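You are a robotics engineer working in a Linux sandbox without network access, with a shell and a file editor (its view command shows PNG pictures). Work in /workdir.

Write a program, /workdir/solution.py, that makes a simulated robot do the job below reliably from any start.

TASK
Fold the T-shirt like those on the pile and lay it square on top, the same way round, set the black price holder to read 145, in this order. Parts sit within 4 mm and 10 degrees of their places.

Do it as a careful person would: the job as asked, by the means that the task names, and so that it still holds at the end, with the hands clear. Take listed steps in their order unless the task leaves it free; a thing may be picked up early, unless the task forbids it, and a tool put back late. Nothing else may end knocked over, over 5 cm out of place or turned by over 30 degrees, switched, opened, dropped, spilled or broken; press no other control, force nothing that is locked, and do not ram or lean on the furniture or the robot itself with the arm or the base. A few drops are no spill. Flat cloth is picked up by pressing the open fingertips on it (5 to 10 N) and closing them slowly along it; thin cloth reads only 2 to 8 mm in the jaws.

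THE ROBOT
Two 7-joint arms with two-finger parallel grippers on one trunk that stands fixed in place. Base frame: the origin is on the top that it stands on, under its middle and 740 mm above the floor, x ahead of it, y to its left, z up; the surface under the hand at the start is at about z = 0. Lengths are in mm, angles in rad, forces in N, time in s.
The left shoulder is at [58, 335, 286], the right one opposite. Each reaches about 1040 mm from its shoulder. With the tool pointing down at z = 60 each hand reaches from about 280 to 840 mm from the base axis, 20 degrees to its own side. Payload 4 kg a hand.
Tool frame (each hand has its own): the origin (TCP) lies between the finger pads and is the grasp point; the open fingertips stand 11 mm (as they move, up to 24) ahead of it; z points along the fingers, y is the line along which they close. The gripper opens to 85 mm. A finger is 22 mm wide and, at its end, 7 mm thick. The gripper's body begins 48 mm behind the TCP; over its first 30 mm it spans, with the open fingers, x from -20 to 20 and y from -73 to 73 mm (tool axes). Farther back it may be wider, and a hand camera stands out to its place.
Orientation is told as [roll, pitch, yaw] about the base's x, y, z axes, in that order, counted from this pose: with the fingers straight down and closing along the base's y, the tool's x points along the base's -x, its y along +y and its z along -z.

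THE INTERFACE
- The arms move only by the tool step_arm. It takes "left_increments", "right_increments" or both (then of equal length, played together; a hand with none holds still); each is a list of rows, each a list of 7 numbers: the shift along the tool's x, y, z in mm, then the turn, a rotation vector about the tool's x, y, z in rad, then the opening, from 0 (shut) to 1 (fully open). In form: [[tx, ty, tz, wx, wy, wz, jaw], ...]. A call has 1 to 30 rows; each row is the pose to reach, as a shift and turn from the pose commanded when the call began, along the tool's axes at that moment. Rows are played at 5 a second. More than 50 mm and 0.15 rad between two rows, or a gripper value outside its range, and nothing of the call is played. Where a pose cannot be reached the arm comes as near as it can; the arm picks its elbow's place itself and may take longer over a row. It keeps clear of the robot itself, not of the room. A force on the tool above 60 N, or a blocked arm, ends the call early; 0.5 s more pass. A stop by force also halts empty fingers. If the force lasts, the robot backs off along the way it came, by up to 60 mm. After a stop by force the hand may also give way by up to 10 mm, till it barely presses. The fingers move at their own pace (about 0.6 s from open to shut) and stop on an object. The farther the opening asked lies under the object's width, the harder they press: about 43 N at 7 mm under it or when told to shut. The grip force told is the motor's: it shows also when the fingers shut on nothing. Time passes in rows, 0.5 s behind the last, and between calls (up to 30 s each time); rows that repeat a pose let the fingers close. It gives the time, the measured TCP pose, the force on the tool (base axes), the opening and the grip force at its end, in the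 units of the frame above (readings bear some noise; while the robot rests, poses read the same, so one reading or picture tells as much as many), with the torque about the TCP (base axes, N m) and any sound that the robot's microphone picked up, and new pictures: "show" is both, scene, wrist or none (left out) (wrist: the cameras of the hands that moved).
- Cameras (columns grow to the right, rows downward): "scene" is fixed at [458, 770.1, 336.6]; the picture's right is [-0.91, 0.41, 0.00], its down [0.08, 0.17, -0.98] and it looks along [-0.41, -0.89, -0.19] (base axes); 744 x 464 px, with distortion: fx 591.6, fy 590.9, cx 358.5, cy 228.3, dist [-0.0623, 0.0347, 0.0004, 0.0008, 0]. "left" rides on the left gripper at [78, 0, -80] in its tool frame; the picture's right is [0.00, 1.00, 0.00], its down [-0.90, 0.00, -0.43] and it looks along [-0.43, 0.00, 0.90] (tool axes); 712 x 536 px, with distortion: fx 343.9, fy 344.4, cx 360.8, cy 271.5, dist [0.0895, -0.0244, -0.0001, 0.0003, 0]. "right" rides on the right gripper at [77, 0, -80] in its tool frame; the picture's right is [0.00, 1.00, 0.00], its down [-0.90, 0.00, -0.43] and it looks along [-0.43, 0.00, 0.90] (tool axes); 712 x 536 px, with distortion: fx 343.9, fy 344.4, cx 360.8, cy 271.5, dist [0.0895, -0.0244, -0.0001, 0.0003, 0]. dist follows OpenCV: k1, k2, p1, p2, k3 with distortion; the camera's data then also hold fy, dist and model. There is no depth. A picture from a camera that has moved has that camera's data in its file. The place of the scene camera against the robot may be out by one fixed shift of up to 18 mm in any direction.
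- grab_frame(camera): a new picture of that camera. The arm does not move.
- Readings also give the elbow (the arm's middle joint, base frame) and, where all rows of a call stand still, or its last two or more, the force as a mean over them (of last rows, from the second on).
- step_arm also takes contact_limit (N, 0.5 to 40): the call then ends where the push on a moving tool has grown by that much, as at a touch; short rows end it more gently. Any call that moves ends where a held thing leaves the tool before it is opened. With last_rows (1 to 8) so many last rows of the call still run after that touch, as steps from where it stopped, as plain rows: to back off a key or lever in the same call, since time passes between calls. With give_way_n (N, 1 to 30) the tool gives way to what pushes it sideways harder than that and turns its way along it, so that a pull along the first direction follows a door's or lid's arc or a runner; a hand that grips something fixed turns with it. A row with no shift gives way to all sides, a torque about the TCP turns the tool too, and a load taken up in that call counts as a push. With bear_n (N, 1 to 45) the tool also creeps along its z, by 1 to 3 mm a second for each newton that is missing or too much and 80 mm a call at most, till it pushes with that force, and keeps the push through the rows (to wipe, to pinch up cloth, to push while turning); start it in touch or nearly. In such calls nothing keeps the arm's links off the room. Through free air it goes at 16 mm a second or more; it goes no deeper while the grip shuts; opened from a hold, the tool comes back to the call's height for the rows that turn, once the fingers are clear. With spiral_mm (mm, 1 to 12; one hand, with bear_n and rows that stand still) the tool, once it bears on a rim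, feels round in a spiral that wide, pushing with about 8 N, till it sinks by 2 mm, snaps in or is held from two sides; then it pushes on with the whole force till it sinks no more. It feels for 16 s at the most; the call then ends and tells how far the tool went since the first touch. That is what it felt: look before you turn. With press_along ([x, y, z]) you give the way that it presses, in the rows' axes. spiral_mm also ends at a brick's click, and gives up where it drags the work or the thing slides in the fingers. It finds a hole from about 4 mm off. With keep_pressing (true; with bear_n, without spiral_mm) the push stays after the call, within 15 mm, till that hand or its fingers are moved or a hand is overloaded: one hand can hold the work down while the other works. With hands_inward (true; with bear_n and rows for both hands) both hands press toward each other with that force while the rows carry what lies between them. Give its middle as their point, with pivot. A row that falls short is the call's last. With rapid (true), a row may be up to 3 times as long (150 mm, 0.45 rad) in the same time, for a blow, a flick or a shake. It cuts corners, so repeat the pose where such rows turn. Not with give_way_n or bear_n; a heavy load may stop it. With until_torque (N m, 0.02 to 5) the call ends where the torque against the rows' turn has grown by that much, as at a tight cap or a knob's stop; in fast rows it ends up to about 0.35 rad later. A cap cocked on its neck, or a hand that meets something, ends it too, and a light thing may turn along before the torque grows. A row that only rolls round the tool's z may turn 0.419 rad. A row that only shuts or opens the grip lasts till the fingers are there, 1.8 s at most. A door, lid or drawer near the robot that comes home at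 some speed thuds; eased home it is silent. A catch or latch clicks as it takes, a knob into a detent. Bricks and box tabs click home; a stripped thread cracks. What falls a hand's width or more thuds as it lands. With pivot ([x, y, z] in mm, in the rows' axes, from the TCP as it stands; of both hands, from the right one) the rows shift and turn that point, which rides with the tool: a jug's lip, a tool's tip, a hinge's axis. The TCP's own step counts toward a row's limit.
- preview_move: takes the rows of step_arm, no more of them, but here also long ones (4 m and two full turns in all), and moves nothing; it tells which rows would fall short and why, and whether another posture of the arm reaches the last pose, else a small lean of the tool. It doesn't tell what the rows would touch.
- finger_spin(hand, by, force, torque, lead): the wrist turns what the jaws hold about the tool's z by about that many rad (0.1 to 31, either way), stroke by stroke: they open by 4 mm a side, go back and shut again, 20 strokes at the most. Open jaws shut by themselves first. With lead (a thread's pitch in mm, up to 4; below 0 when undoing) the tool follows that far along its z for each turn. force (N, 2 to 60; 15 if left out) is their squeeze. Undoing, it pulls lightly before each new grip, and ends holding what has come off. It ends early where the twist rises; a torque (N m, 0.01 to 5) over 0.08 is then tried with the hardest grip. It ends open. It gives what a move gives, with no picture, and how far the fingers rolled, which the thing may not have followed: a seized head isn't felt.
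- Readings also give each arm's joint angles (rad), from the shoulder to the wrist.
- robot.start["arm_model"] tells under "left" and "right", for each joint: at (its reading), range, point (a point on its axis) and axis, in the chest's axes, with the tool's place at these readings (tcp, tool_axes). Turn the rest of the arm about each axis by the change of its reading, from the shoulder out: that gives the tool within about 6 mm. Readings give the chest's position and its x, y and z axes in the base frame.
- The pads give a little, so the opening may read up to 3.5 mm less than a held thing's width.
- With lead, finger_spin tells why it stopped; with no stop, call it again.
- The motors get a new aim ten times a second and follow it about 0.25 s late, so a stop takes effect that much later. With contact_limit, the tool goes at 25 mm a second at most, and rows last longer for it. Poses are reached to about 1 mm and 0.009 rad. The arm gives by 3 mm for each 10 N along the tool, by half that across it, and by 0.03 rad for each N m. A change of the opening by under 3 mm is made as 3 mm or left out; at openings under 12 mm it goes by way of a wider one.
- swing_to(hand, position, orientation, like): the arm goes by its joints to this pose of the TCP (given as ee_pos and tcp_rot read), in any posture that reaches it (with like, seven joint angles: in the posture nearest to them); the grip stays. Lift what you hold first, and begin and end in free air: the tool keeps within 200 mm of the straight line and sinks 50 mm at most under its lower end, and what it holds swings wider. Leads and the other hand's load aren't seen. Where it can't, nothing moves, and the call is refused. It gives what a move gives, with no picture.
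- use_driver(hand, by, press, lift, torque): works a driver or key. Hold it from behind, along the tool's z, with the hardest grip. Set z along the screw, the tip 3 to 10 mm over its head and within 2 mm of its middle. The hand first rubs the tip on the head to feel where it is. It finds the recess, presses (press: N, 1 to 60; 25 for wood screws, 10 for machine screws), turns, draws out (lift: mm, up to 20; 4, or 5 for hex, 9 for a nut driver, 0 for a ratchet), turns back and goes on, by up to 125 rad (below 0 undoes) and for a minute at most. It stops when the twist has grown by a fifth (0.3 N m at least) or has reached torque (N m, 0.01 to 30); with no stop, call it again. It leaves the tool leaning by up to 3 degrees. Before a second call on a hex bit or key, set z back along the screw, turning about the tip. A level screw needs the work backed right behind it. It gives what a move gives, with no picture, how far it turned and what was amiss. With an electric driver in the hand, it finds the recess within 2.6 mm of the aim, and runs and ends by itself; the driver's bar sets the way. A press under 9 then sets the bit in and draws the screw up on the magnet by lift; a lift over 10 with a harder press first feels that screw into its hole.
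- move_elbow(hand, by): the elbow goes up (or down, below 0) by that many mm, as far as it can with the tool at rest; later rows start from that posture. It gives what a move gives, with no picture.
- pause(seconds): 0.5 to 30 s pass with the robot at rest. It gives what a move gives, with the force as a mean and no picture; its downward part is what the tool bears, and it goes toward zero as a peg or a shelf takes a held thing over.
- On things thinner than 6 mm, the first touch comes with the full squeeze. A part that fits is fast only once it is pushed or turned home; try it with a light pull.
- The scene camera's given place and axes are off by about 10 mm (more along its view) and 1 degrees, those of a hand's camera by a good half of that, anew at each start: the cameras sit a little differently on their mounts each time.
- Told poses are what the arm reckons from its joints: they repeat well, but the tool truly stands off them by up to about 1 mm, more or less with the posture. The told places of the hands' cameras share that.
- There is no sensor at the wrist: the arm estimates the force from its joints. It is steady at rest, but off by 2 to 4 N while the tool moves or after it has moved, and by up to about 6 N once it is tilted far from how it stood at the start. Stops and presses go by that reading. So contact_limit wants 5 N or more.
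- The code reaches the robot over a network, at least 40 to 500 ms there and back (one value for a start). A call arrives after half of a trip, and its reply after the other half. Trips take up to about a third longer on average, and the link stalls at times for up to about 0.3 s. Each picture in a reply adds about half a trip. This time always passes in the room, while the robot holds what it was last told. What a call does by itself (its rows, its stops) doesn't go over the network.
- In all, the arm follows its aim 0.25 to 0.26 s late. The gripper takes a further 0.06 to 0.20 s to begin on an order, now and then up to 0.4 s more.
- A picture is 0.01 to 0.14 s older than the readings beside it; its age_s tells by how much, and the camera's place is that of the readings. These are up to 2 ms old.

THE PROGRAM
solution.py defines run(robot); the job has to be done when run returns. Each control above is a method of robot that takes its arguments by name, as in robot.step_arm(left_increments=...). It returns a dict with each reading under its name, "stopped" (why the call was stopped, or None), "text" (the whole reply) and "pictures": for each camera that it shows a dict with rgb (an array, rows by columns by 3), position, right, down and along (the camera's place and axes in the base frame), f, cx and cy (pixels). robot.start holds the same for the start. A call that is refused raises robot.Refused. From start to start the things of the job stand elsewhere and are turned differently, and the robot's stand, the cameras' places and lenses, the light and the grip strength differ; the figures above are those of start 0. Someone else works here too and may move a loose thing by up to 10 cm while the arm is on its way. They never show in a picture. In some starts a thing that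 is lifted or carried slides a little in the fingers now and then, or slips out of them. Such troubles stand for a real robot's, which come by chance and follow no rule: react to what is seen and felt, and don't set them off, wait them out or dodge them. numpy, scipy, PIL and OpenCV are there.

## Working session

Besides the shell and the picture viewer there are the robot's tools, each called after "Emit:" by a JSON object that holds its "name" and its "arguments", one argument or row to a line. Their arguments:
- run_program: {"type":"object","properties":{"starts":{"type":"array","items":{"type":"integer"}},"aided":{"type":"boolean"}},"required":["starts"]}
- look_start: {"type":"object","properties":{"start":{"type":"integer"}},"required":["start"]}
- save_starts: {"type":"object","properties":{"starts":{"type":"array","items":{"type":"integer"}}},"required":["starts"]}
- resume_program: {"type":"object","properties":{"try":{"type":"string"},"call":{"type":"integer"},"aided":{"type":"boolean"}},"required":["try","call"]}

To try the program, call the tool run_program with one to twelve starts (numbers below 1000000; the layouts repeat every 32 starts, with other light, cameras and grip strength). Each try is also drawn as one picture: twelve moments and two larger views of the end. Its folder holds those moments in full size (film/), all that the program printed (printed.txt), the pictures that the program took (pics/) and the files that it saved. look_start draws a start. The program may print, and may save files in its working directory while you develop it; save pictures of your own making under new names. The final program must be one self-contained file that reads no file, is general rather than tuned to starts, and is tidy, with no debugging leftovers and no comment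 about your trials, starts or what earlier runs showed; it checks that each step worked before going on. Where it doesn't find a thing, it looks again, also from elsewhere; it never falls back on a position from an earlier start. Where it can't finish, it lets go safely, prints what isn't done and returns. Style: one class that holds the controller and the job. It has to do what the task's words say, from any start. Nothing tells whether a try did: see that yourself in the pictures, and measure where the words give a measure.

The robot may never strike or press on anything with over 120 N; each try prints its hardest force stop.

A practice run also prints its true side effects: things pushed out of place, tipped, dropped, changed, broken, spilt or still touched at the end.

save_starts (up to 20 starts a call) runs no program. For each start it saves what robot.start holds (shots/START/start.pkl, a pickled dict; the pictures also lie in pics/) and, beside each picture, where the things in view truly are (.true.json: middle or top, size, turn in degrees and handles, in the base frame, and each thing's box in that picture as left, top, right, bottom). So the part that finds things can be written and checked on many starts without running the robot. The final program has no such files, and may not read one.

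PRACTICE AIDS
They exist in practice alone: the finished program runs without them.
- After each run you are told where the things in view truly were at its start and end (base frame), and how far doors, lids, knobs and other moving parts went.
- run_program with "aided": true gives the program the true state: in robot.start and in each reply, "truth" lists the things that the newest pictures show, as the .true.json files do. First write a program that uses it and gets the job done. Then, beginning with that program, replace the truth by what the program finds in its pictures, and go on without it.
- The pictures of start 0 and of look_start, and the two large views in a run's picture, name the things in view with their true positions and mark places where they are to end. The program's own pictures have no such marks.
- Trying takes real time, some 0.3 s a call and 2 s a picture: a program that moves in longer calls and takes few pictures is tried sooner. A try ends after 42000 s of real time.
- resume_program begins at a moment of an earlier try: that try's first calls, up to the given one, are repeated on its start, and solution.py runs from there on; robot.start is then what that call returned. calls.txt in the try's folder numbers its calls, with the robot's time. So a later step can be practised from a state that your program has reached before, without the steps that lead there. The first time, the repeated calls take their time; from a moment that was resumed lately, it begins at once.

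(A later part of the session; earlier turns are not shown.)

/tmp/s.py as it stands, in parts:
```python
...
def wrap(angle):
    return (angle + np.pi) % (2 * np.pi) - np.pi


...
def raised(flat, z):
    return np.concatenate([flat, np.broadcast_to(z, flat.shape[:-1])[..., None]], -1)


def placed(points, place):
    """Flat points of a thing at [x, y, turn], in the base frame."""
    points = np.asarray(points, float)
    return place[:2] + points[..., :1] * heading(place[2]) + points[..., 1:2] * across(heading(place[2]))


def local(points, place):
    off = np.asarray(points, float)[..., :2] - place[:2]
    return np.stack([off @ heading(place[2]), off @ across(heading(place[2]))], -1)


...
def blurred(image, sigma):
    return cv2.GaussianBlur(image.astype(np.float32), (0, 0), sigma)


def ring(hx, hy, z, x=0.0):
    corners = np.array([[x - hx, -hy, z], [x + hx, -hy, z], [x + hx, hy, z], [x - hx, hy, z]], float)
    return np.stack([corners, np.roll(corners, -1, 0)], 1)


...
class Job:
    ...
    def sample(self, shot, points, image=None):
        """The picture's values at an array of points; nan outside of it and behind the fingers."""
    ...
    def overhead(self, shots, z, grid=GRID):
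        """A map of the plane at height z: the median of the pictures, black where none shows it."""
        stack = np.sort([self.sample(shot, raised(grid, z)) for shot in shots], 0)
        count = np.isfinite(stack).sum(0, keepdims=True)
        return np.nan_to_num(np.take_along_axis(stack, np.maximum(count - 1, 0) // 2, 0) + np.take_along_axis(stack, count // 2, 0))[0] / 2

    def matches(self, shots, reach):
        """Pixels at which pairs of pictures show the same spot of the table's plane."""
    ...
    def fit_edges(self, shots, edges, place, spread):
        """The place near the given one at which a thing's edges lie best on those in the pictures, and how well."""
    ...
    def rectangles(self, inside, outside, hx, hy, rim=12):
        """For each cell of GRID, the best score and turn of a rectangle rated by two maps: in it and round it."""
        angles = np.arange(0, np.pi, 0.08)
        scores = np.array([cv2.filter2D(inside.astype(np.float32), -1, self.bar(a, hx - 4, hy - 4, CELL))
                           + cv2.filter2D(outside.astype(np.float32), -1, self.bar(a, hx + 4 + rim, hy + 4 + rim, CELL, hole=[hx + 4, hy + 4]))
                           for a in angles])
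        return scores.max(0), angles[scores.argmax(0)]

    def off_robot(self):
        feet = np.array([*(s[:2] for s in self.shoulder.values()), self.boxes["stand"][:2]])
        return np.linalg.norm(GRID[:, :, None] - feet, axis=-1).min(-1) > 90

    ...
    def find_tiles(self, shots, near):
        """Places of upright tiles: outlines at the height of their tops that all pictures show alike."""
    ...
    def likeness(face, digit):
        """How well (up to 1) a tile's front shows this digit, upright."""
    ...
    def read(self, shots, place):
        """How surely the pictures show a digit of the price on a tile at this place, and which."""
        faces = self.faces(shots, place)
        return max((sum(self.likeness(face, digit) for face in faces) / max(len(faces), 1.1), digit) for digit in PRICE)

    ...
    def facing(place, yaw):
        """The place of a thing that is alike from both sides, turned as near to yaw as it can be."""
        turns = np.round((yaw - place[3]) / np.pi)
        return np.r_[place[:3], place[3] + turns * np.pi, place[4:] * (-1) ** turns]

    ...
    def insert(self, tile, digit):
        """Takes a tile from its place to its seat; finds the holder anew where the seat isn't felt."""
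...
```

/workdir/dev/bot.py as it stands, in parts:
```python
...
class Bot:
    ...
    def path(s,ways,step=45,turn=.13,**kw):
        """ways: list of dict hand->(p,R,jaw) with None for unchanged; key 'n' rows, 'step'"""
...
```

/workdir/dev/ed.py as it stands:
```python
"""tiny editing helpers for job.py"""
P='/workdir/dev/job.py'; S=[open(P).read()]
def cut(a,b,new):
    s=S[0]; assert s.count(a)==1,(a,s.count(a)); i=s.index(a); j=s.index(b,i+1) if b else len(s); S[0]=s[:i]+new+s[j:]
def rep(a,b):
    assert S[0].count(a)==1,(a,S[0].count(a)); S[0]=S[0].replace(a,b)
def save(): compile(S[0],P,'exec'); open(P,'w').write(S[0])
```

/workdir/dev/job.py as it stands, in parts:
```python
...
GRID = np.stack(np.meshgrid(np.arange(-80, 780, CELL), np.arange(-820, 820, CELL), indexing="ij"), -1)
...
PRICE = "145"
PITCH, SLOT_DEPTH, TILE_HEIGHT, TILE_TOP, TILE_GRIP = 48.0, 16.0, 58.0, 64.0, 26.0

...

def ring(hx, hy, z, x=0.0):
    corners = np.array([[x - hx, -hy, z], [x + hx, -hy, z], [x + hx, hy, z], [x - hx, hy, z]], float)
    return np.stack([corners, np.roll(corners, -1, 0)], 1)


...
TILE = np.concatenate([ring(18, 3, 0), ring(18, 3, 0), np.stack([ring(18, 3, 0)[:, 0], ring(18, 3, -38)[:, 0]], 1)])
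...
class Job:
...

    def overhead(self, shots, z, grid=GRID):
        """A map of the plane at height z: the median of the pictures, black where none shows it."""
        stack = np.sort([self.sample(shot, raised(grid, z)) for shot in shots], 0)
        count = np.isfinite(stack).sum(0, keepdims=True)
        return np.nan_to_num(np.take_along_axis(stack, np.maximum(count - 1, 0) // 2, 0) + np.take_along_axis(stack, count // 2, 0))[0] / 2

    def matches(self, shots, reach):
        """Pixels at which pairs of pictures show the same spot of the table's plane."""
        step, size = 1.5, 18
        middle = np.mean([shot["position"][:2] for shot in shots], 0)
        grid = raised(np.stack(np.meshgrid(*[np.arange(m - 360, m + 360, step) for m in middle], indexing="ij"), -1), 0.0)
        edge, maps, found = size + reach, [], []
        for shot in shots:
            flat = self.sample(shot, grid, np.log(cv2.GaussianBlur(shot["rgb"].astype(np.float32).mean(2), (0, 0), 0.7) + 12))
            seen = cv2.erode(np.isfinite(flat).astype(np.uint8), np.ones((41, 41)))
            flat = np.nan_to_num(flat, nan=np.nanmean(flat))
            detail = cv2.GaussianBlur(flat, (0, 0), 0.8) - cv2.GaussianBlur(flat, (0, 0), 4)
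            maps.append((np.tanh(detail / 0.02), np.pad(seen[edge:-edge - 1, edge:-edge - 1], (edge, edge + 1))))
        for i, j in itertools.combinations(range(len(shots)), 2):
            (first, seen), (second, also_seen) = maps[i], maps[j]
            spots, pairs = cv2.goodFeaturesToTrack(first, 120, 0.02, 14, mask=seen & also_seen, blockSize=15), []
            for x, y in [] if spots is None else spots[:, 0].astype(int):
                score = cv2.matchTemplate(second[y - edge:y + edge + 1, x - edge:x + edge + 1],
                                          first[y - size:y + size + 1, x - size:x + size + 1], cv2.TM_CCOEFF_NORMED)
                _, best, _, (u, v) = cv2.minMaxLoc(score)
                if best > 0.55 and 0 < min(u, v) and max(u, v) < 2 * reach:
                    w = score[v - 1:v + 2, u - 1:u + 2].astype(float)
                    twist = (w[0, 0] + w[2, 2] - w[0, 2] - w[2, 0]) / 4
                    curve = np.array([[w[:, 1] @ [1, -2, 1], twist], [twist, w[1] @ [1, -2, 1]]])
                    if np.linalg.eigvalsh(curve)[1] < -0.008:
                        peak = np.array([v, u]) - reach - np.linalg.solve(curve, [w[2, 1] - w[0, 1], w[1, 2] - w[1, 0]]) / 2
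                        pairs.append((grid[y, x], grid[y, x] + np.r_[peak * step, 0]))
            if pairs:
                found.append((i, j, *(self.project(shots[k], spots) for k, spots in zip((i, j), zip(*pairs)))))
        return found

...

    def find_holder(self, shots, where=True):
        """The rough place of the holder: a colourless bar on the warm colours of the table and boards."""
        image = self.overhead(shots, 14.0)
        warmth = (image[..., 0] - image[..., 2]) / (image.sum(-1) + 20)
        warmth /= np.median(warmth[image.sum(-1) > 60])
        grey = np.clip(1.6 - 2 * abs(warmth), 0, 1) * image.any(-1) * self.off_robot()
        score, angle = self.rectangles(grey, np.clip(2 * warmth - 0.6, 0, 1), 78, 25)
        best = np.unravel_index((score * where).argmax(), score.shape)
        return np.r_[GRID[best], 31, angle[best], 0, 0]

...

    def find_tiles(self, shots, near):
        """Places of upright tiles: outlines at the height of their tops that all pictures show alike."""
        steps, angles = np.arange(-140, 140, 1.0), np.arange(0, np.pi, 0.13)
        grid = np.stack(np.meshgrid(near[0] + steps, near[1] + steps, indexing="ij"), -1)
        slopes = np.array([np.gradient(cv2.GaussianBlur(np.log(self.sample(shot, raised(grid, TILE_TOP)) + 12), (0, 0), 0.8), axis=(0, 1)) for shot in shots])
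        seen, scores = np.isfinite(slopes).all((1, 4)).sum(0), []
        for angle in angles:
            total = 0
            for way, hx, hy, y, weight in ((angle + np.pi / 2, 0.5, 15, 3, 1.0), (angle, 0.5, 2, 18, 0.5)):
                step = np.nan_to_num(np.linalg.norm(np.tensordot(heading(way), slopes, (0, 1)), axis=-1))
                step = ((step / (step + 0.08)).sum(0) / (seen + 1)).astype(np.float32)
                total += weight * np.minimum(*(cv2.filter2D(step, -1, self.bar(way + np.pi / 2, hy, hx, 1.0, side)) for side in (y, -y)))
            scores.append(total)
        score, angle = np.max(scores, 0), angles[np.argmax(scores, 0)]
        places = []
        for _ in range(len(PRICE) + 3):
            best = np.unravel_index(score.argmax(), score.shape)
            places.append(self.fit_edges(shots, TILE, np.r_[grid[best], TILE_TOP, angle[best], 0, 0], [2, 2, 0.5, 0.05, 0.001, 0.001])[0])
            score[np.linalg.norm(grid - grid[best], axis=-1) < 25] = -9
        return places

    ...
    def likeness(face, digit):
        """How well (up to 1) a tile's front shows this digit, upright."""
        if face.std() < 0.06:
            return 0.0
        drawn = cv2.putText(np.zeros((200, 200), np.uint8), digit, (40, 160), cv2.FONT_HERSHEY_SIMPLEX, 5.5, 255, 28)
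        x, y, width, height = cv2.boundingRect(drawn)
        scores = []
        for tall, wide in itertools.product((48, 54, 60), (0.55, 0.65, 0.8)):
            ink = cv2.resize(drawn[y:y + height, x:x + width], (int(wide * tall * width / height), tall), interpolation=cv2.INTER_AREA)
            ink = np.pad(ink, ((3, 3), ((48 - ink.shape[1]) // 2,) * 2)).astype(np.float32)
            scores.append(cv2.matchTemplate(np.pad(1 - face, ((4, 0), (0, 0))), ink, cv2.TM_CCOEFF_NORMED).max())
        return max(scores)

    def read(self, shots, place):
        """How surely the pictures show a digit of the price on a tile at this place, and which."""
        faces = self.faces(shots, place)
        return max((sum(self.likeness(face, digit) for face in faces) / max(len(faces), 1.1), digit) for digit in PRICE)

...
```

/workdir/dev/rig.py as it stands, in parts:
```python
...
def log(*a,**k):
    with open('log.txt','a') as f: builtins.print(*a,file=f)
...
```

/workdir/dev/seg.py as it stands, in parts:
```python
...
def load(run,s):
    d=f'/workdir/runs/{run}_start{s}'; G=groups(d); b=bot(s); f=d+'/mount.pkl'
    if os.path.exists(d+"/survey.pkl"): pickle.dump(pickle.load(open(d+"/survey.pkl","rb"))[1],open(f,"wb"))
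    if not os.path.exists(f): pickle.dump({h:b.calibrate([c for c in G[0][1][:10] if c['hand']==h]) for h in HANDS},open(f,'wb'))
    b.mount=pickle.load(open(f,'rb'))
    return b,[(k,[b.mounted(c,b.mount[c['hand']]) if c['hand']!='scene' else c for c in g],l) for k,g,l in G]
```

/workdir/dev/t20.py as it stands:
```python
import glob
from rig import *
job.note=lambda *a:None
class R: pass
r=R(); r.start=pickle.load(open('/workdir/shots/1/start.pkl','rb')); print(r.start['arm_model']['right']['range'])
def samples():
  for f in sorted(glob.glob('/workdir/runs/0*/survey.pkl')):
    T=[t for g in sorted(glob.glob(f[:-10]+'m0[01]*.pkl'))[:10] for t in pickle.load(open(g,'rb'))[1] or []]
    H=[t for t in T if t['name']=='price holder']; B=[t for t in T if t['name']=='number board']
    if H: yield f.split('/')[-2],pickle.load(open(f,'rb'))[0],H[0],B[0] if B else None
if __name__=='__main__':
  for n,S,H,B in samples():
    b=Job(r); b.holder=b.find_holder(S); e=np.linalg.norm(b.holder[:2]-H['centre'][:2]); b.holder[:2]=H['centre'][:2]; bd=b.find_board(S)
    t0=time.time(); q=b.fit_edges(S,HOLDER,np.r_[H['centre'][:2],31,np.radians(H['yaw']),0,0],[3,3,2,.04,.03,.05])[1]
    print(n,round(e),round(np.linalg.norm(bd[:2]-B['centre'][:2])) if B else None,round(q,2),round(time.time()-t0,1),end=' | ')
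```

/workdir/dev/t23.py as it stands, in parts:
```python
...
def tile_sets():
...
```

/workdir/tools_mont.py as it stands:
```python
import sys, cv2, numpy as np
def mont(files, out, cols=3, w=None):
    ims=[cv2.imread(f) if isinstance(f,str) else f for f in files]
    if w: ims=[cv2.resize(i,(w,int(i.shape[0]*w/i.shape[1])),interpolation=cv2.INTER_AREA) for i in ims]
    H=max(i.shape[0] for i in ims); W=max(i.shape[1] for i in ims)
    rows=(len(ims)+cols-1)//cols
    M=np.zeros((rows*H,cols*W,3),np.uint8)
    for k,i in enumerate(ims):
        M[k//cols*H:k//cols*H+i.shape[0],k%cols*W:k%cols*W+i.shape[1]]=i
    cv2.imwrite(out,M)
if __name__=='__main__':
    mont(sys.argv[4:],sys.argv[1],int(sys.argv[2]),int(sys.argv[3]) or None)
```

```bash
cd /workdir/dev && cat > t24.py <<'E'
from t20 import *
import warnings; warnings.simplefilter('ignore')
def tints(b,S,z):
    maps=np.log(np.array([b.sample(s,raised(GRID,z)) for s in S])+8)
    maps-=np.nanmedian(maps[:,(abs(GRID-[320,0])<[220,700]).all(-1)],1)[:,None,None]
    st=np.sort(maps,0); n=np.isfinite(st).sum(0,keepdims=True)
    return np.take_along_axis(st,n//2,0)[0]
if __name__=='__main__':
  D=[]
  for n,S,H,B in samples():
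    b=Job(r); m=tints(b,S,14.); m5=tints(b,S,5.); D.append((n,m.astype(np.float16),m5.astype(np.float16),H,B))
    hp=np.r_[H['centre'][:2],np.radians(H['yaw'])]; L=abs(local(GRID,hp)); ins=(L<[74,21]).all(-1); rim=(L<[94,41]).all(-1)&~(L<[82,29]).all(-1)
    c=m[...,2]-m[...,0]; s=f"{n} H {np.nanpercentile(c[ins],[20,50,80]).round(2)} lum {np.nanmedian(m[ins].mean(-1)):.2f} rim {np.nanpercentile(c[rim],[50,80]).round(2)}"
    if B:
        bp=np.r_[B['centre'][:2],np.radians(B['yaw'])]; L=abs(local(GRID,bp)); hs=np.array(B['size'][:2])/2; ins=(L<hs-4).all(-1); rim=(L<hs+16).all(-1)&~(L<hs+4).all(-1)
        s+=f" B {np.nanmedian(m5[ins],0).round(2)} rim {np.nanmedian(m5[rim],0).round(2)} {hs}"
    print(s)
  pickle.dump(D,open('tints.pkl','wb'))
E
time python3 t24.py
```

```text
[[-3.05433, 3.05433], [-2.19911, 2.19911], [-3.05433, 3.05433], [0.03491, 2.53073], [-3.05433, 3.05433], [-2.04204, 2.04204], [-3.05433, 3.05433]]
030_start1 H [0.3  0.38 0.43] lum -1.15 rim [-0.13 -0.03] B [-0.62 -0.75 -0.79] rim [-0.14 -0.18 -0.21] [ 85. 100.]
030_start13 H [0.43 0.48 0.51] lum -0.69 rim [-0.04  0.  ] B [-0.55 -0.68 -0.71] rim [ 0.   -0.03 -0.05] [ 85. 100.]
030_start19 H [0.3  0.39 0.44] lum -1.28 rim [-0.12 -0.09] B [-0.7  -0.83 -0.87] rim [-0.13 -0.17 -0.21] [ 85. 100.]
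030_start21 H [0.51 0.57 0.6 ] lum -0.30 rim [0.03 0.1 ] B [-0.02 -0.06 -0.03] rim [0.25 0.34 0.37] [ 85. 100.]
030_start24 H [0.38 0.44 0.48] lum -0.85 rim [-0.13 -0.02] B [-0.67 -0.78 -0.81] rim [-0.09 -0.12 -0.13] [ 85. 100.]
030_start3 H [0.49 0.54 0.59] lum -0.27 rim [0.04 0.09] B [-0.08 -0.14 -0.08] rim [0.21 0.28 0.33] [ 85. 100.]
031_start13 H [0.42 0.47 0.5 ] lum -0.69 rim [-0.05 -0.01] B [-0.56 -0.68 -0.73] rim [-0.01 -0.04 -0.06] [ 85. 100.]
031_start2 H [0.37 0.44 0.47] lum -1.09 rim [-0.1  -0.03] B [-0.58 -0.69 -0.71] rim [-0.1  -0.11 -0.13] [ 85. 100.]
031_start24 H [0.38 0.44 0.48] lum -0.86 rim [-0.13 -0.02] B [-0.67 -0.79 -0.81] rim [-0.09 -0.12 -0.13] [ 85. 100.]
031_start4 H [0.31 0.38 0.44] lum -1.08 rim [-0.11 -0.04] B [-0.58 -0.71 -0.74] rim [-0.04 -0.08 -0.11] [ 85. 100.]
031_start7 H [0.34 0.41 0.47] lum -1.08 rim [-0.08 -0.02] B [-0.67 -0.79 -0.83] rim [-0.12 -0.15 -0.17] [ 85. 100.]
031_start9 H [0.27 0.35 0.41] lum -1.24 rim [-0.14 -0.11] B [-0.58 -0.7  -0.73] rim [-0.03 -0.06 -0.08] [ 85. 100.]
033_start13 H [0.43 0.47 0.5 ] lum -0.70 rim [-0.05 -0.01] B [-0.57 -0.69 -0.72] rim [ 0.   -0.02 -0.06] [ 85. 100.]
033_start19 H [0.28 0.38 0.43] lum -1.30 rim [-0.13 -0.09] B [-0.71 -0.83 -0.86] rim [-0.13 -0.17 -0.21] [ 85. 100.]
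033_start2 H [0.36 0.43 0.47] lum -1.09 rim [-0.1  -0.04] B [-0.55 -0.68 -0.69] rim [-0.05 -0.08 -0.1 ] [ 85. 100.]
033_start24 H [0.38 0.44 0.48] lum -0.85 rim [-0.13 -0.02] B [-0.67 -0.78 -0.81] rim [-0.1  -0.12 -0.13] [ 85. 100.]
033_start4 H [0.3  0.38 0.44] lum -1.08 rim [-0.12 -0.04] B [-0.57 -0.71 -0.75] rim [-0.04 -0.08 -0.11] [ 85. 100.]
033_start5 H [0.38 0.45 0.49] lum -1.02 rim [-0.09 -0.01] B [-0.57 -0.67 -0.68] rim [ 0.01 -0.02 -0.03] [ 85. 100.]
033_start7 H [0.34 0.42 0.47] lum -1.09 rim [-0.08 -0.02] B [-0.69 -0.8  -0.83] rim [-0.12 -0.16 -0.17] [ 85. 100.]
033_start9 H [0.27 0.35 0.41] lum -1.23 rim [-0.14 -0.11] B [-0.57 -0.68 -0.71] rim [-0.02 -0.04 -0.06] [ 85. 100.]
034_start9 H [0.27 0.35 0.41] lum -1.23 rim [-0.14 -0.11]
035_start9 H [0.27 0.35 0.41] lum -1.23 rim [-0.14 -0.11]
036_start9 H [0.27 0.35 0.41] lum -1.23 rim [-0.14 -0.11]
037_start9 H [0.27 0.35 0.41] lum -1.23 rim [-0.14 -0.11]
038_start9 H [0.27 0.35 0.41] lum -1.23 rim [-0.14 -0.11]
039_start9 H [0.27 0.35 0.41] lum -1.23 rim [-0.14 -0.11]
040_start9 H [0.27 0.35 0.41] lum -1.23 rim [-0.14 -0.11]
041_start9 H [0.27 0.35 0.41] lum -1.23 rim [-0.14 -0.11]
042_start9 H [0.27 0.35 0.41] lum -1.23 rim [-0.14 -0.11] B [-0.57 -0.68 -0.71] rim [-0.02 -0.04 -0.06] [ 85. 100.]
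044_start128 H [0.51 0.57 0.61] lum -0.21 rim [0.06 0.11] B [-0.04 -0.09 -0.07] rim [0.23 0.31 0.34] [ 85. 100.]
044_start131 H [0.49 0.54 0.6 ] lum -0.26 rim [0.04 0.07] B [-0.07 -0.14 -0.09] rim [0.2  0.23 0.28] [ 85. 100.]
044_start136 H [0.32 0.39 0.45] lum -1.11 rim [-0.1  -0.04] B [-0.67 -0.79 -0.82] rim [-0.16 -0.21 -0.23] [ 85. 100.]
044_start138 H [0.39 0.42 0.46] lum -0.86 rim [-0.07 -0.02] B [-0.63 -0.77 -0.79] rim [-0.08 -0.13 -0.15] [ 85. 100.]
044_start143 H [0.4  0.45 0.48] lum -0.87 rim [-0.09 -0.03] B [-0.54 -0.66 -0.67] rim [ 0.03  0.01 -0.02] [ 85. 100.]
044_start149 H [0.52 0.59 0.61] lum -0.30 rim [0.04 0.11] B [-0.03 -0.08 -0.04] rim [0.24 0.31 0.36] [ 85. 100.]
045_start9 H [-0.42 -0.31 -0.23] lum -1.01 rim [-0.82 -0.74] B [ 0.   -0.7  -0.86] rim [ 0.46 -0.09 -0.28] [ 85. 100.]
046_start9 H [-0.42 -0.31 -0.23] lum -1.02 rim [-0.82 -0.73] B [-0.02 -0.71 -0.87] rim [ 0.45 -0.1  -0.29] [ 85. 100.]
047_start160 H [0.49 0.52 0.6 ] lum -0.22 rim [0.05 0.1 ] B [-0.07 -0.14 -0.13] rim [0.18 0.23 0.28] [ 85. 100.]
047_start161 H [0.25 0.38 0.45] lum -1.22 rim [-0.1  -0.03] B [-0.66 -0.79 -0.84] rim [-0.13 -0.17 -0.19] [ 85. 100.]
047_start166 H [0.31 0.41 0.46] lum -0.96 rim [-0.09 -0.03] B [-0.66 -0.78 -0.81] rim [-0.16 -0.2  -0.23] [ 85. 100.]
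047_start168 H [0.31 0.38 0.44] lum -1.10 rim [-0.14 -0.04] B [-0.63 -0.76 -0.8 ] rim [-0.14 -0.18 -0.21] [ 85. 100.]
047_start170 H [0.39 0.44 0.47] lum -0.89 rim [-0.07 -0.01] B [-0.58 -0.71 -0.73] rim [-0.04 -0.05 -0.09] [ 85. 100.]
047_start171 H [0.28 0.38 0.44] lum -1.23 rim [-0.13 -0.06] B [-0.53 -0.67 -0.69] rim [-0.07 -0.08 -0.13] [ 85. 100.]
047_start172 H [0.31 0.42 0.47] lum -0.91 rim [-0.08 -0.02] B [-0.41 -0.54 -0.59] rim [0.11 0.09 0.07] [ 85. 100.]
047_start174 H [0.35 0.42 0.46] lum -0.94 rim [-0.1  -0.03] B [-0.32 -0.42 -0.48] rim [0.18 0.16 0.13] [ 85. 100.]
047_start175 H [0.39 0.44 0.48] lum -0.93 rim [-0.09 -0.02] B [-0.65 -0.77 -0.79] rim [-0.06 -0.12 -0.16] [ 85. 100.]
047_start176 H [0.32 0.37 0.44] lum -1.19 rim [-0.15 -0.08] B [-0.62 -0.75 -0.81] rim [-0.06 -0.09 -0.12] [ 85. 100.]
047_start177 H [0.33 0.42 0.47] lum -1.19 rim [-0.13 -0.1 ] B [-0.62 -0.74 -0.77] rim [-0.07 -0.1  -0.14] [ 85. 100.]
047_start181 H [0.47 0.53 0.6 ] lum -0.28 rim [0.03 0.09] B [-0.1  -0.13 -0.08] rim [0.16 0.27 0.38] [ 85. 100.]
048_start192 H [0.52 0.56 0.61] lum -0.22 rim [0.07 0.11] B [-0.02 -0.07 -0.04] rim [0.22 0.31 0.34] [ 85. 100.]
048_start193 H [0.26 0.36 0.44] lum -1.19 rim [-0.11 -0.04] B [-0.64 -0.77 -0.82] rim [-0.15 -0.18 -0.22] [ 85. 100.]
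048_start195 H [0.49 0.51 0.59] lum -0.32 rim [0.05 0.09] B [-0.05 -0.09 -0.07] rim [0.17 0.23 0.29] [ 85. 100.]
048_start200 H [0.3  0.38 0.45] lum -1.13 rim [-0.12 -0.05] B [-0.64 -0.77 -0.8 ] rim [-0.17 -0.24 -0.24] [ 85. 100.]
048_start203 H [0.29 0.37 0.43] lum -1.23 rim [-0.1  -0.05] B [-0.51 -0.63 -0.66] rim [ 0.02  0.01 -0.01] [ 85. 100.]
048_start207 H [0.37 0.43 0.46] lum -0.93 rim [-0.09 -0.04] B [-0.59 -0.72 -0.74] rim [-0.01 -0.03 -0.06] [ 85. 100.]
048_start210 H [0.26 0.37 0.45] lum -1.60 rim [-0.12 -0.07] B [-0.65 -0.79 -0.81] rim [-0.07 -0.1  -0.13] [ 85. 100.]
048_start212 H [0.37 0.43 0.47] lum -0.80 rim [-0.1  -0.03] B [-0.62 -0.75 -0.78] rim [-0.14 -0.19 -0.22] [ 85. 100.]
048_start214 H [0.34 0.42 0.47] lum -1.44 rim [-0.1  -0.06] B [-0.63 -0.75 -0.79] rim [-0.11 -0.16 -0.19] [ 85. 100.]
048_start217 H [0.38 0.43 0.46] lum -0.79 rim [-0.08 -0.02] B [-0.42 -0.54 -0.56] rim [0.09 0.07 0.04] [ 85. 100.]
048_start218 H [0.3  0.39 0.46] lum -1.19 rim [-0.11 -0.04] B [-0.61 -0.74 -0.78] rim [-0.07 -0.11 -0.14] [ 85. 100.]
048_start221 H [0.34 0.43 0.47] lum -1.36 rim [-0.11 -0.07] B [-0.61 -0.76 -0.79] rim [-0.07 -0.11 -0.12] [ 85. 100.]
real	0m45.951s
user	0m41.427s
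sys	0m5.013s
```

```bash
cd /workdir/dev && cat > t25.py <<'E'
from t20 import *
D=pickle.load(open('tints.pkl','rb')); b=Job(r); seen=set()
for n,m,m5,H,B in D:
    k=n.split('_')[1]
    if k in seen or B is None: continue
    seen.add(k); m=m.astype(np.float32); m5=m5.astype(np.float32)
    c=np.nan_to_num(m[...,2]-m[...,0],nan=9)
    score,angle=b.rectangles(np.clip(1-abs(c-.45)/.4,0,1)*b.off_robot(),np.clip(1-abs(c)/.4,0,1),78,25)
    best=np.unravel_index(score.argmax(),score.shape); e=np.linalg.norm(GRID[best]-H['centre'][:2]); ea=np.degrees(wrap(2*(angle[best]-np.radians(H['yaw'])))/2)
    second=(score*(np.linalg.norm(GRID-GRID[best],axis=-1)>90)).max()
    c=np.nan_to_num(m5[...,2]-m5[...,0],nan=9); wood=(abs(c)<.25); lum=np.nan_to_num(m5[...,1])
    lum=lum-blurred(lum*wood,60)/(blurred(wood,60)+1e-3); dark=np.clip(-lum/.15-.5,0,1)
    s2,a2=b.rectangles(dark*wood,(1-dark)*wood+.5*~wood,85,100); s2=s2-np.linalg.norm(GRID-H['centre'][:2],axis=-1)/1000
    b2=np.unravel_index(s2.argmax(),s2.shape); e2=np.linalg.norm(GRID[b2]-B['centre'][:2]); ea2=np.degrees(wrap(2*(a2[b2]-np.radians(B['yaw'])))/2)
    sec2=(s2*(np.linalg.norm(GRID-GRID[b2],axis=-1)>120)).max()
    print(k[5:],f'H {e:.0f} {ea:.0f} {score.max():.2f}/{second:.2f} B {e2:.0f} {ea2:.0f} {s2.max():.2f}/{sec2:.2f}',end=' | ')
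E
time python3 t25.py
```

```text
[[-3.05433, 3.05433], [-2.19911, 2.19911], [-3.05433, 3.05433], [0.03491, 2.53073], [-3.05433, 3.05433], [-2.04204, 2.04204], [-3.05433, 3.05433]]
1 H 4 -1 1.49/1.19 B 4 2 1.41/1.16 | 13 H 2 -2 1.72/1.15 B 4 -0 1.49/1.08 | 19 H 1 -2 1.47/1.28 B 5 2 1.37/1.16 | 21 H 4 3 1.56/1.26 B 412 87 1.23/1.21 | 24 H 3 -2 1.58/1.19 B 4 -0 1.48/1.17 | 3 H 4 3 1.60/1.28 B 393 82 1.24/1.22 | 2 H 2 -1 1.57/1.19 B 19 89 1.38/1.20 | 4 H 6 -1 1.51/1.13 B 1 0 1.45/1.16 | 7 H 4 0 1.60/1.14 B 4 1 1.51/1.12 | 9 H 4 -1 1.36/1.18 B 6 0 1.39/1.16 | 5 H 3 0 1.62/1.22 B 5 2 1.48/1.23 | 128 H 3 1 1.53/1.30 B 77 76 1.24/1.22 | 131 H 4 3 1.62/1.29 B 393 82 1.26/1.25 | 136 H 5 0 1.54/1.13 B 5 1 1.46/1.10 | 138 H 2 2 1.69/1.15 B 23 88 1.36/1.25 | 143 H 6 -1 1.67/1.17 B 22 86 1.41/1.23 | 149 H 4 3 1.52/1.30 B 414 87 1.23/1.21 | 160 H 5 1 1.62/1.30 B 7 3 1.24/1.22 | 161 H 5 -1 1.49/1.20 B 8 -3 1.39/1.17 | 166 H 2 4 1.53/1.17 B 5 4 1.39/1.15 | 168 H 7 0 1.50/1.13 B 28 89 1.41/1.20 | 170 H 4 2 1.72/1.11 B 4 -0 1.56/1.15 | 171 H 6 4 1.43/1.22 B 13 -5 1.38/1.21 | 172 H 6 1 1.62/1.24 B 31 -84 1.33/1.11 | 174 H 4 -0 1.58/1.26 B 6 3 1.34/1.23 | 175 H 3 -1 1.66/1.15 B 2 2 1.45/1.13 | 176 H 2 1 1.43/1.15 B 10 5 1.45/1.26 | 177 H 1 -3 1.44/1.14 B 4 2 1.45/1.13 | 181 H 4 -1 1.60/1.28 B 412 88 1.24/1.18 | 192 H 2 1 1.53/1.28 B 19 90 1.22/1.20 | 193 H 6 -1 1.47/1.15 B 8 -3 1.40/1.17 | 195 H 1 -1 1.64/1.26 B 391 82 1.26/1.18 | 200 H 4 0 1.46/1.13 B 26 88 1.30/1.20 | 203 H 3 -1 1.49/1.16 B 5 -1 1.46/1.19 | 207 H 4 -1 1.62/1.13 B 23 86 1.43/1.24 | 210 H 6 -6 1.49/1.19 B 1 -1 1.46/1.14 | 212 H 6 -3 1.62/1.17 B 5 2 1.42/1.07 | 214 H 4 -3 1.59/1.17 B 25 -87 1.31/1.22 | 217 H 5 3 1.67/1.23 B 2 0 1.41/1.20 | 218 H 6 -1 1.49/1.13 B 5 0 1.45/1.16 | 221 H 4 -4 1.55/1.21 B 4 -3 1.32/1.19 | 
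real	1m41.012s
user	1m35.059s
sys	0m4.110s
```

```bash
cd /workdir/dev && cat > t26.py <<'E'
from t20 import *
sys.path.insert(0,'..')
from tools_mont import mont
D={d[0]:d for d in pickle.load(open('tints.pkl','rb'))}; ims=[]
for n in ('048_start192','048_start195','048_start200','047_start172'):
    _,m,m5,H,B=D[n]; m5=m5.astype(np.float32)
    im=np.clip(np.exp(np.nan_to_num(m5,nan=-9))*150,0,255).astype(np.uint8)[...,::-1].copy()
    q=placed(ring(85,100,0)[:,0,:2],np.r_[B['centre'][:2],np.radians(B['yaw'])]); cv2.polylines(im,[np.c_[(q[:,1]+820)/2,(q[:,0]+80)/2].astype(np.int32)],True,(0,255,0)); ims.append(im); print(B,H['centre'],H['yaw'])
mont(ims,'/workdir/view/a.jpg',2,760)
E
python3 t26.py
```

```text
[[-3.05433, 3.05433], [-2.19911, 2.19911], [-3.05433, 3.05433], [0.03491, 2.53073], [-3.05433, 3.05433], [-2.04204, 2.04204], [-3.05433, 3.05433]]
{'name': 'number board', 'centre': [139.0, 156.0, 8.0], 'size': [170.0, 200.0, 16.0], 'yaw': -91.0, 'tilt': 0, 'foot_top_z': [0.0, 16.0]} [205.0, 76.0, 18.0] 169.0
{'name': 'number board', 'centre': [158.0, 157.0, 8.0], 'size': [170.0, 200.0, 16.0], 'yaw': -83.0, 'tilt': 0, 'foot_top_z': [0.0, 16.0]} [239.0, 92.0, 17.0] 84.0
{'name': 'number board', 'centre': [351.0, -562.0, 8.0], 'size': [170.0, 200.0, 16.0], 'yaw': 91.0, 'tilt': 0, 'foot_top_z': [0.0, 16.0]} [272.0, -499.0, 18.0] -148.0
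{'name': 'number board', 'centre': [375.0, -565.0, 8.0], 'size': [170.0, 200.0, 16.0], 'yaw': 93.0, 'tilt': 0, 'foot_top_z': [0.0, 16.0]} [282.0, -480.0, 17.0] -76.0
```

View /workdir/view/a.jpg

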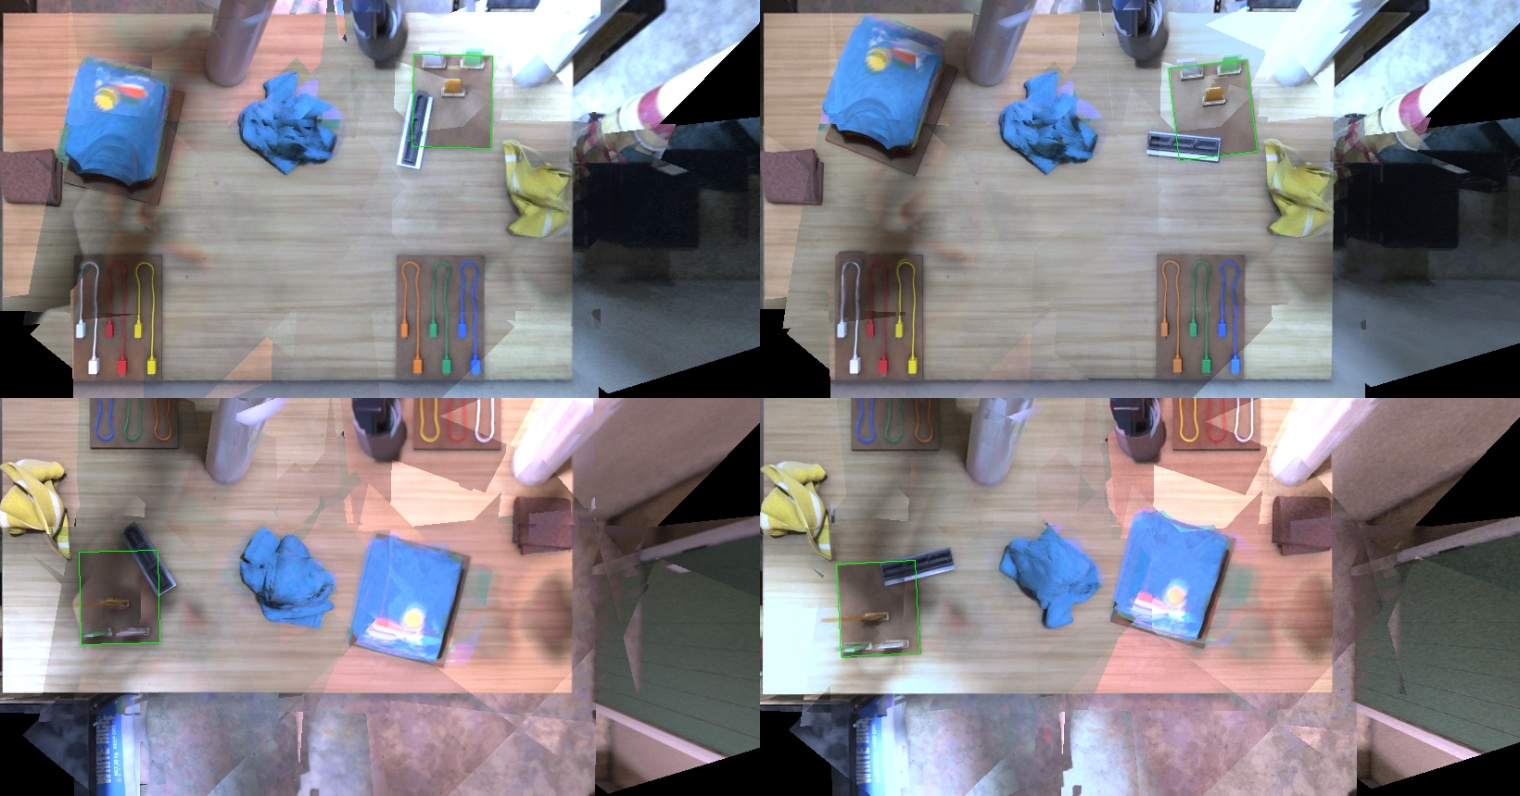

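```bash
cd /workdir/dev && cat > e1.py <<'E'
from ed import *
cut('    def find_holder(self, shots, where=True):','    def find_tiles(','''    def tints(self, shots, z):
        """Maps of the plane at height z: how much bluer and how much lighter it is than the table (logarithms)."""
        maps = []
        for shot in shots:
            view = self.sample(shot, raised(GRID, z))
            table = (abs(GRID - [320, 0]) < [220, 700]).all(-1) & (view[..., 0] > 0.9 * view[..., 2])
            if table.any():
                maps.append(np.log(view + 8) - np.median(np.log(view[table] + 8), 0))
        red, green, blue = np.moveaxis(median_of(maps, [0, 0, 9]), -1, 0)
        return blue - red, green

    def find_holder(self, shots, where=True):
        """The rough place of the holder: a colourless bar on the warm colours of the table and boards."""
        bluer = self.tints(shots, 14.0)[0]
        grey, wood = (np.clip(1 - abs(bluer - tint) / 0.4, 0, 1) for tint in (0.45, 0))
        score, angle = self.rectangles(grey * self.off_robot(), wood, 78, 25)
        best = np.unravel_index((score * where).argmax(), score.shape)
        return np.r_[GRID[best], 31, angle[best], 0, 0]

    def find_board(self, shots):
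        """The place of the dark wooden board near the holder that the tiles stand on."""
        bluer, lighter = self.tints(shots, 5.0)
        wood = abs(bluer) < 0.25
        dark = np.clip((blurred(lighter * wood, 60) / (blurred(wood, 60) + 1e-3) - lighter) / 0.15 - 0.5, 0, 1)
        score, angle = self.rectangles(np.where(wood, dark, 0.5), np.where(wood, 1 - dark, 0.5), 85, 100)
        best = np.unravel_index((score - np.maximum(np.linalg.norm(GRID - self.holder[:2], axis=-1), 130) / 500).argmax(), score.shape)
        return np.r_[GRID[best], 6, angle[best], 0, 0]

''')
cut('    def overhead(self, shots, z, grid=GRID):','    def matches(','''    def overhead(self, shots, z):
        """A map of the plane at height z, black where no picture shows it."""
        return median_of([self.sample(shot, raised(GRID, z)) for shot in shots], 0)

''')
rep('''def ring(hx, hy''','''def median_of(maps, unseen):
    """The median of maps that hold nan where they show nothing."""
    stack = np.sort(maps, 0)
    count = np.isfinite(stack).sum(0, keepdims=True)
    middle = np.take_along_axis(stack, np.maximum(count - 1, 0) // 2, 0) + np.take_along_axis(stack, count // 2, 0)
    return np.where(count, middle / 2, unseen)[0]


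def ring(hx, hy''')
save()
E
python3 e1.py && cat > t25.py <<'E'
from t20 import *
seen=set()
for n,S,H,B in samples():
    k=n.split('_')[1]
    if k in seen or B is None: continue
    seen.add(k); b=Job(r); h=b.holder=b.find_holder(S); bd=b.find_board(S)
    A=lambda p,T:np.degrees(wrap(2*(p[3]-np.radians(T['yaw'])))/2)
    print(k[5:],f"H {np.linalg.norm(h[:2]-H['centre'][:2]):.0f} {A(h,H):.0f} B {np.linalg.norm(bd[:2]-B['centre'][:2]):.0f} {A(bd,B):.0f}",end=' | ')
E
time python3 t25.py
```

```text
[[-3.05433, 3.05433], [-2.19911, 2.19911], [-3.05433, 3.05433], [0.03491, 2.53073], [-3.05433, 3.05433], [-2.04204, 2.04204], [-3.05433, 3.05433]]
1 H 4 -1 B 4 2 | 13 H 4 -2 B 3 4 | 19 H 1 -2 B 6 2 | 21 H 4 -1 B 45 -64 | 24 H 1 -2 B 2 -0 | 3 H 4 3 B 8 -1 | 2 H 5 -1 B 20 89 | 4 H 4 -1 B 2 0 | 7 H 3 0 B 4 1 | 9 H 4 -1 B 20 -88 | 5 H 2 0 B 5 2 | 128 H 1 1 B 55 -84 | 131 H 4 3 B 6 -1 | 136 H 4 0 B 3 1 | 138 H 4 2 B 6 4 | 143 H 4 -1 B 2 2 | 149 H 2 -1 B 59 -55 | 160 H 3 1 B 9 3 | 161 H 5 -1 B 6 -3 | 166 H 2 -0 B 4 -0 | 168 H 5 0 B 23 88 | 170 H 4 2 B 4 -0 | 171 H 4 -1 B 19 -5 | 172 H 4 1 B 30 -84 | 174 H 4 -0 B 5 3 | 175 H 4 -1 B 3 2 | 176 H 4 1 B 15 -84 | 177 H 2 1 B 5 2 | 181 H 2 -1 B 33 -0 | 192 H 1 1 B 52 -84 | 193 H 4 -1 B 6 -3 | 195 H 1 -1 B 54 -56 | 200 H 3 0 B 23 88 | 203 H 3 -1 B 18 -88 | 207 H 4 -1 B 21 -90 | 210 H 6 -1 B 1 -1 | 212 H 4 -3 B 5 2 | 214 H 4 -3 B 21 -82 | 217 H 3 -2 B 2 5 | 218 H 4 -1 B 4 0 | 221 H 4 -4 B 2 1 | 
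real	2m17.457s
user	1m59.799s
sys	0m10.564s
```

```bash
cd /workdir/dev && cat > t25.py <<'E'
from t20 import *
seen=set()
for n,S,H,B in samples():
    k=n.split('_')[1]
    if k in seen or B is None or k[5:] not in '21 128 149 181 192 195 200 172 214 168 2 9 171 176 3 13'.split(): continue
    seen.add(k); b=Job(r); h=b.holder=np.r_[H['centre'][:2]]; bd=b.find_board(S); t0=time.time()
    A=lambda p,T:np.degrees(wrap(2*(p[3]-np.radians(T['yaw'])))/2)
    F=[b.fit_edges(S,ring(85,100,0),np.r_[bd[:2],4,bd[3]+a,0,0],[18,18,.5,.12,.001,.001]) for a in np.arange(4)*np.pi/4]
    f=max(F,key=lambda f:f[1])[0]
    print(k[5:],f"B {np.linalg.norm(bd[:2]-B['centre'][:2]):.0f} {A(bd,B):.0f} -> {np.linalg.norm(f[:2]-B['centre'][:2]):.0f} {A(f,B):.0f}",np.round([q for _,q in F],2),round(time.time()-t0,1))
E
time python3 t25.py
```

```text
[[-3.05433, 3.05433], [-2.19911, 2.19911], [-3.05433, 3.05433], [0.03491, 2.53073], [-3.05433, 3.05433], [-2.04204, 2.04204], [-3.05433, 3.05433]]
13 B 3 4 -> 0 0 [0.24 0.17 0.2  0.17] 4.2
21 B 45 -64 -> 2 -0 [0.18 0.23 0.23 0.19] 4.4
3 B 8 -1 -> 3 -0 [0.21 0.15 0.2  0.13] 4.3
2 B 20 89 -> 2 -0 [0.19 0.16 0.27 0.27] 4.4
9 B 20 -88 -> 1 -0 [0.19 0.25 0.25 0.14] 4.4
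128 B 55 -84 -> 4 0 [0.16 0.15 0.23 0.14] 4.3
149 B 59 -55 -> 3 -0 [0.17 0.23 0.16 0.18] 4.3
168 B 23 88 -> 2 0 [0.18 0.17 0.24 0.17] 4.3
171 B 19 -5 -> 2 1 [0.25 0.15 0.19 0.16] 4.3
172 B 30 -84 -> 3 -0 [0.19 0.25 0.26 0.19] 4.3
176 B 15 -84 -> 1 0 [0.2  0.17 0.26 0.16] 4.3
181 B 33 -0 -> 2 -0 [0.22 0.17 0.18 0.15] 4.4
192 B 52 -84 -> 1 1 [0.18 0.15 0.22 0.14] 4.3
195 B 54 -56 -> 2 -1 [0.18 0.23 0.12 0.21] 4.4
200 B 23 88 -> 1 0 [0.19 0.17 0.25 0.18] 4.2
214 B 21 -82 -> 1 0 [0.2  0.16 0.26 0.17] 4.3
real	1m38.861s
user	1m32.618s
sys	0m4.408s
```

```bash
cd /workdir/dev && cat > e1.py <<'E'
from ed import *
rep('''        return np.r_[GRID[best], 6, angle[best], 0, 0]
''','''        fits = [self.fit_edges(shots, ring(85, 100, 0), np.r_[GRID[best], 4, angle[best] + turn, 0, 0], [18, 18, 0.5, 0.12, 0.001, 0.001])
                for turn in np.arange(4) * np.pi / 4]
        return max(fits, key=lambda fit: fit[1])[0]
''')
cut('''        drawn = cv2.putText(np.zeros((200, 200)''','''    def read(''','''        ink = cv2.polylines(np.zeros((252, 192), np.uint8), [4 * (np.array(STROKES[digit], np.int32) - [6, 0])], False, 255, 40)
        ink = cv2.resize(ink, (48, 63), interpolation=cv2.INTER_AREA).astype(np.float32)
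        return cv2.matchTemplate(np.pad(1 - face, ((5, 0), (0, 0))), ink, cv2.TM_CCOEFF_NORMED).max()

''')
rep('''PITCH, SLOT_DEPTH''','''# The digits' strokes, in half millimetres from the upper left of a tile's front.
STROKES = {"1": [(25, 14), (33, 8), (33, 54)],
           "4": [(37, 54), (37, 8), (29, 8), (19, 44), (41, 44)],
           "5": [(39, 8), (22, 8), (22, 27), (30, 23), (39, 26), (39, 48), (35, 54), (25, 54), (21, 43)]}
PITCH, SLOT_DEPTH''')
save()
E
python3 e1.py && cat > t27.py <<'E'
from t23 import *
acc=pickle.load(open('faces.pkl','rb'))
for g in PRICE:
    print(g,len(acc[g]),[np.percentile([Job.likeness(f,d) for f in acc[g]],[0,10,50,100]).round(2).tolist() for d in PRICE])
b=Job(r)
for n,S,T in tile_sets():
    pl=b.find_tiles(S[:4],np.mean([t['centre'][:2] for t in T],0)); out=[]
    for p in pl:
        d=min(np.linalg.norm(p[:2]-t['centre'][:2]) for t in T); o=[]
        for a in (0,np.pi):
            p1=b.facing(p,p[3]+a); s,g=b.read(S,p1); o.append((s,g,p1))
        s,g,p1=max(o,key=lambda x:x[0]); p2,q2=b.fit_edges(S[:4],TILE,p1,[1,1,.5,.02,.001,.15]); q1=b.fit_edges(S[:4],TILE,p1,[.3,.3,.3,.01,.001,.001])[1]; s2,g2=b.read(S,p2)
        out.append(f"[{d:.0f} {g}:{s:.2f}/{min(x[0] for x in o):.2f} q{q1:.2f}+{q2-q1:.3f} r{np.degrees(p2[5]):.0f} {g2}:{s2:.2f}]" if d<15 else f"({max(s,s2):.2f} q{q1:.2f})")
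    print(n,[t['tilt'] for t in T],*out)
E
time python3 t27.py
```

```text
[[-3.05433, 3.05433], [-2.19911, 2.19911], [-3.05433, 3.05433], [0.03491, 2.53073], [-3.05433, 3.05433], [-2.04204, 2.04204], [-3.05433, 3.05433]]
1 47 [[0.84, 0.9, 0.94, 0.95], [0.61, 0.63, 0.65, 0.66], [0.43, 0.44, 0.46, 0.48]]
4 56 [[0.66, 0.68, 0.7, 0.73], [0.89, 0.92, 0.94, 0.95], [0.52, 0.59, 0.61, 0.65]]
5 42 [[0.4, 0.45, 0.48, 0.52], [0.55, 0.6, 0.63, 0.71], [0.76, 0.87, 0.93, 0.95]]
start128 [0, 0, 0] [2 1:0.95/0.00 q0.53+0.004 r9 1:0.89] [0 4:0.94/0.02 q0.62+0.000 r0 4:0.94] [1 5:0.94/0.00 q0.52+-0.004 r5 5:0.82] (0.26 q0.40) (0.36 q0.41) (0.60 q0.39)
start131 [0, 0, 0] [1 1:0.94/-0.05 q0.62+-0.001 r0 1:0.94] [0 4:0.95/-0.04 q0.68+-0.000 r-0 4:0.95] [0 5:0.93/-0.01 q0.58+-0.000 r-0 5:0.93] (0.17 q0.48) (0.18 q0.37) (0.29 q0.27)
start136 [0, 0, 0] [1 4:0.95/0.00 q0.69+0.000 r-1 4:0.94] [1 1:0.95/0.00 q0.58+-0.000 r-0 1:0.95] [1 5:0.93/-0.04 q0.57+0.000 r-1 5:0.91] (0.20 q0.46) (0.21 q0.42) (0.19 q0.38)
start138 [0, 0, 0] [0 4:0.95/0.00 q0.68+0.004 r-2 4:0.94] [1 1:0.94/0.00 q0.53+0.000 r-0 1:0.94] [1 5:0.93/0.00 q0.54+0.000 r1 5:0.93] (0.16 q0.44) (0.10 q0.44) (0.19 q0.45)
start143 [0, 0, 0] [2 4:0.95/0.00 q0.69+-0.000 r-1 4:0.95] [1 1:0.94/0.05 q0.54+-0.008 r10 1:0.79] [1 5:0.93/0.00 q0.53+0.000 r-0 5:0.93] (0.31 q0.48) (0.32 q0.43) (0.29 q0.44)
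start149 [0, 0, 0] [0 1:0.95/0.03 q0.58+-0.002 r-0 1:0.95] [1 4:0.95/-0.01 q0.64+0.000 r-0 4:0.95] [1 5:0.94/-0.02 q0.55+0.000 r-1 5:0.94] (0.47 q0.37) (0.19 q0.39) (0.09 q0.29)
start192 [0, 0, 0] [1 1:0.95/0.05 q0.58+0.000 r0 1:0.95] [1 4:0.95/0.05 q0.66+0.000 r-1 4:0.95] [2 5:0.94/-0.02 q0.58+-0.002 r-0 5:0.94] (0.29 q0.39) (0.37 q0.43) (0.41 q0.40)
start195 [0, 0, 0] [1 1:0.95/-0.03 q0.56+-0.005 r-0 1:0.95] [1 4:0.95/0.00 q0.62+0.000 r-0 4:0.95] [2 5:0.95/0.00 q0.51+-0.007 r7 5:0.77] (0.08 q0.38) (0.18 q0.36) (0.14 q0.37)
start200 [14, 14, 14] [8 1:0.83/0.12 q0.55+0.096 r-16 1:0.94] [8 4:0.81/0.14 q0.64+0.024 r-15 4:0.94] [8 5:0.52/0.18 q0.59+0.068 r-17 5:0.90] (0.28 q0.53) (0.30 q0.41) (0.23 q0.44)
start203 [0, 0, 0] [1 4:0.93/-0.09 q0.61+0.001 r1 4:0.93] [0 1:0.94/-0.06 q0.53+-0.000 r2 1:0.92] (0.31 q0.38) [1 5:0.92/0.03 q0.48+0.002 r-1 5:0.91] (0.14 q0.44) (0.19 q0.40)
start207 [0, 0, 0] [1 4:0.95/-0.05 q0.69+0.004 r2 4:0.92] [1 1:0.95/0.00 q0.59+-0.001 r0 1:0.94] [1 5:0.94/0.00 q0.55+0.000 r0 5:0.94] (0.20 q0.53) (0.22 q0.50) (0.18 q0.40)
start210 [0, 0, 0] [1 4:0.94/0.00 q0.68+0.003 r-2 4:0.94] [1 1:0.94/-0.10 q0.53+0.000 r-1 1:0.94] [2 5:0.92/0.00 q0.52+0.002 r1 5:0.92] (0.09 q0.37) (0.19 q0.41) (0.00 q0.32)
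start212 [0, 0, 0] [2 4:0.94/0.00 q0.63+0.001 r-2 4:0.92] [1 1:0.94/0.00 q0.51+-0.001 r0 1:0.94] [1 5:0.93/0.00 q0.52+-0.000 r0 5:0.93] (0.25 q0.48) (0.23 q0.45) (0.14 q0.39)
start214 [0, 0, 0] [1 4:0.94/0.00 q0.70+0.003 r-2 4:0.94] [0 1:0.95/0.00 q0.57+0.000 r-1 1:0.95] [1 5:0.94/-0.03 q0.57+-0.000 r0 5:0.94] (0.18 q0.45) (0.12 q0.42) (0.18 q0.39)
start217 [0, 0, 0] [1 4:0.95/0.00 q0.70+0.003 r-2 4:0.94] [1 1:0.94/0.00 q0.51+-0.001 r-1 1:0.93] [1 5:0.93/0.01 q0.53+0.000 r-0 5:0.93] (0.29 q0.49) (0.30 q0.43) (0.30 q0.44)
start221 [0, 0, 0] [1 1:0.95/0.00 q0.60+-0.000 r-0 1:0.95] [1 4:0.95/0.00 q0.70+0.001 r-1 4:0.95] [0 5:0.94/-0.02 q0.58+-0.000 r-0 5:0.94] (0.15 q0.41) (0.11 q0.38) (0.31 q0.32)
real	1m53.989s
user	2m5.816s
sys	0m5.115s
```

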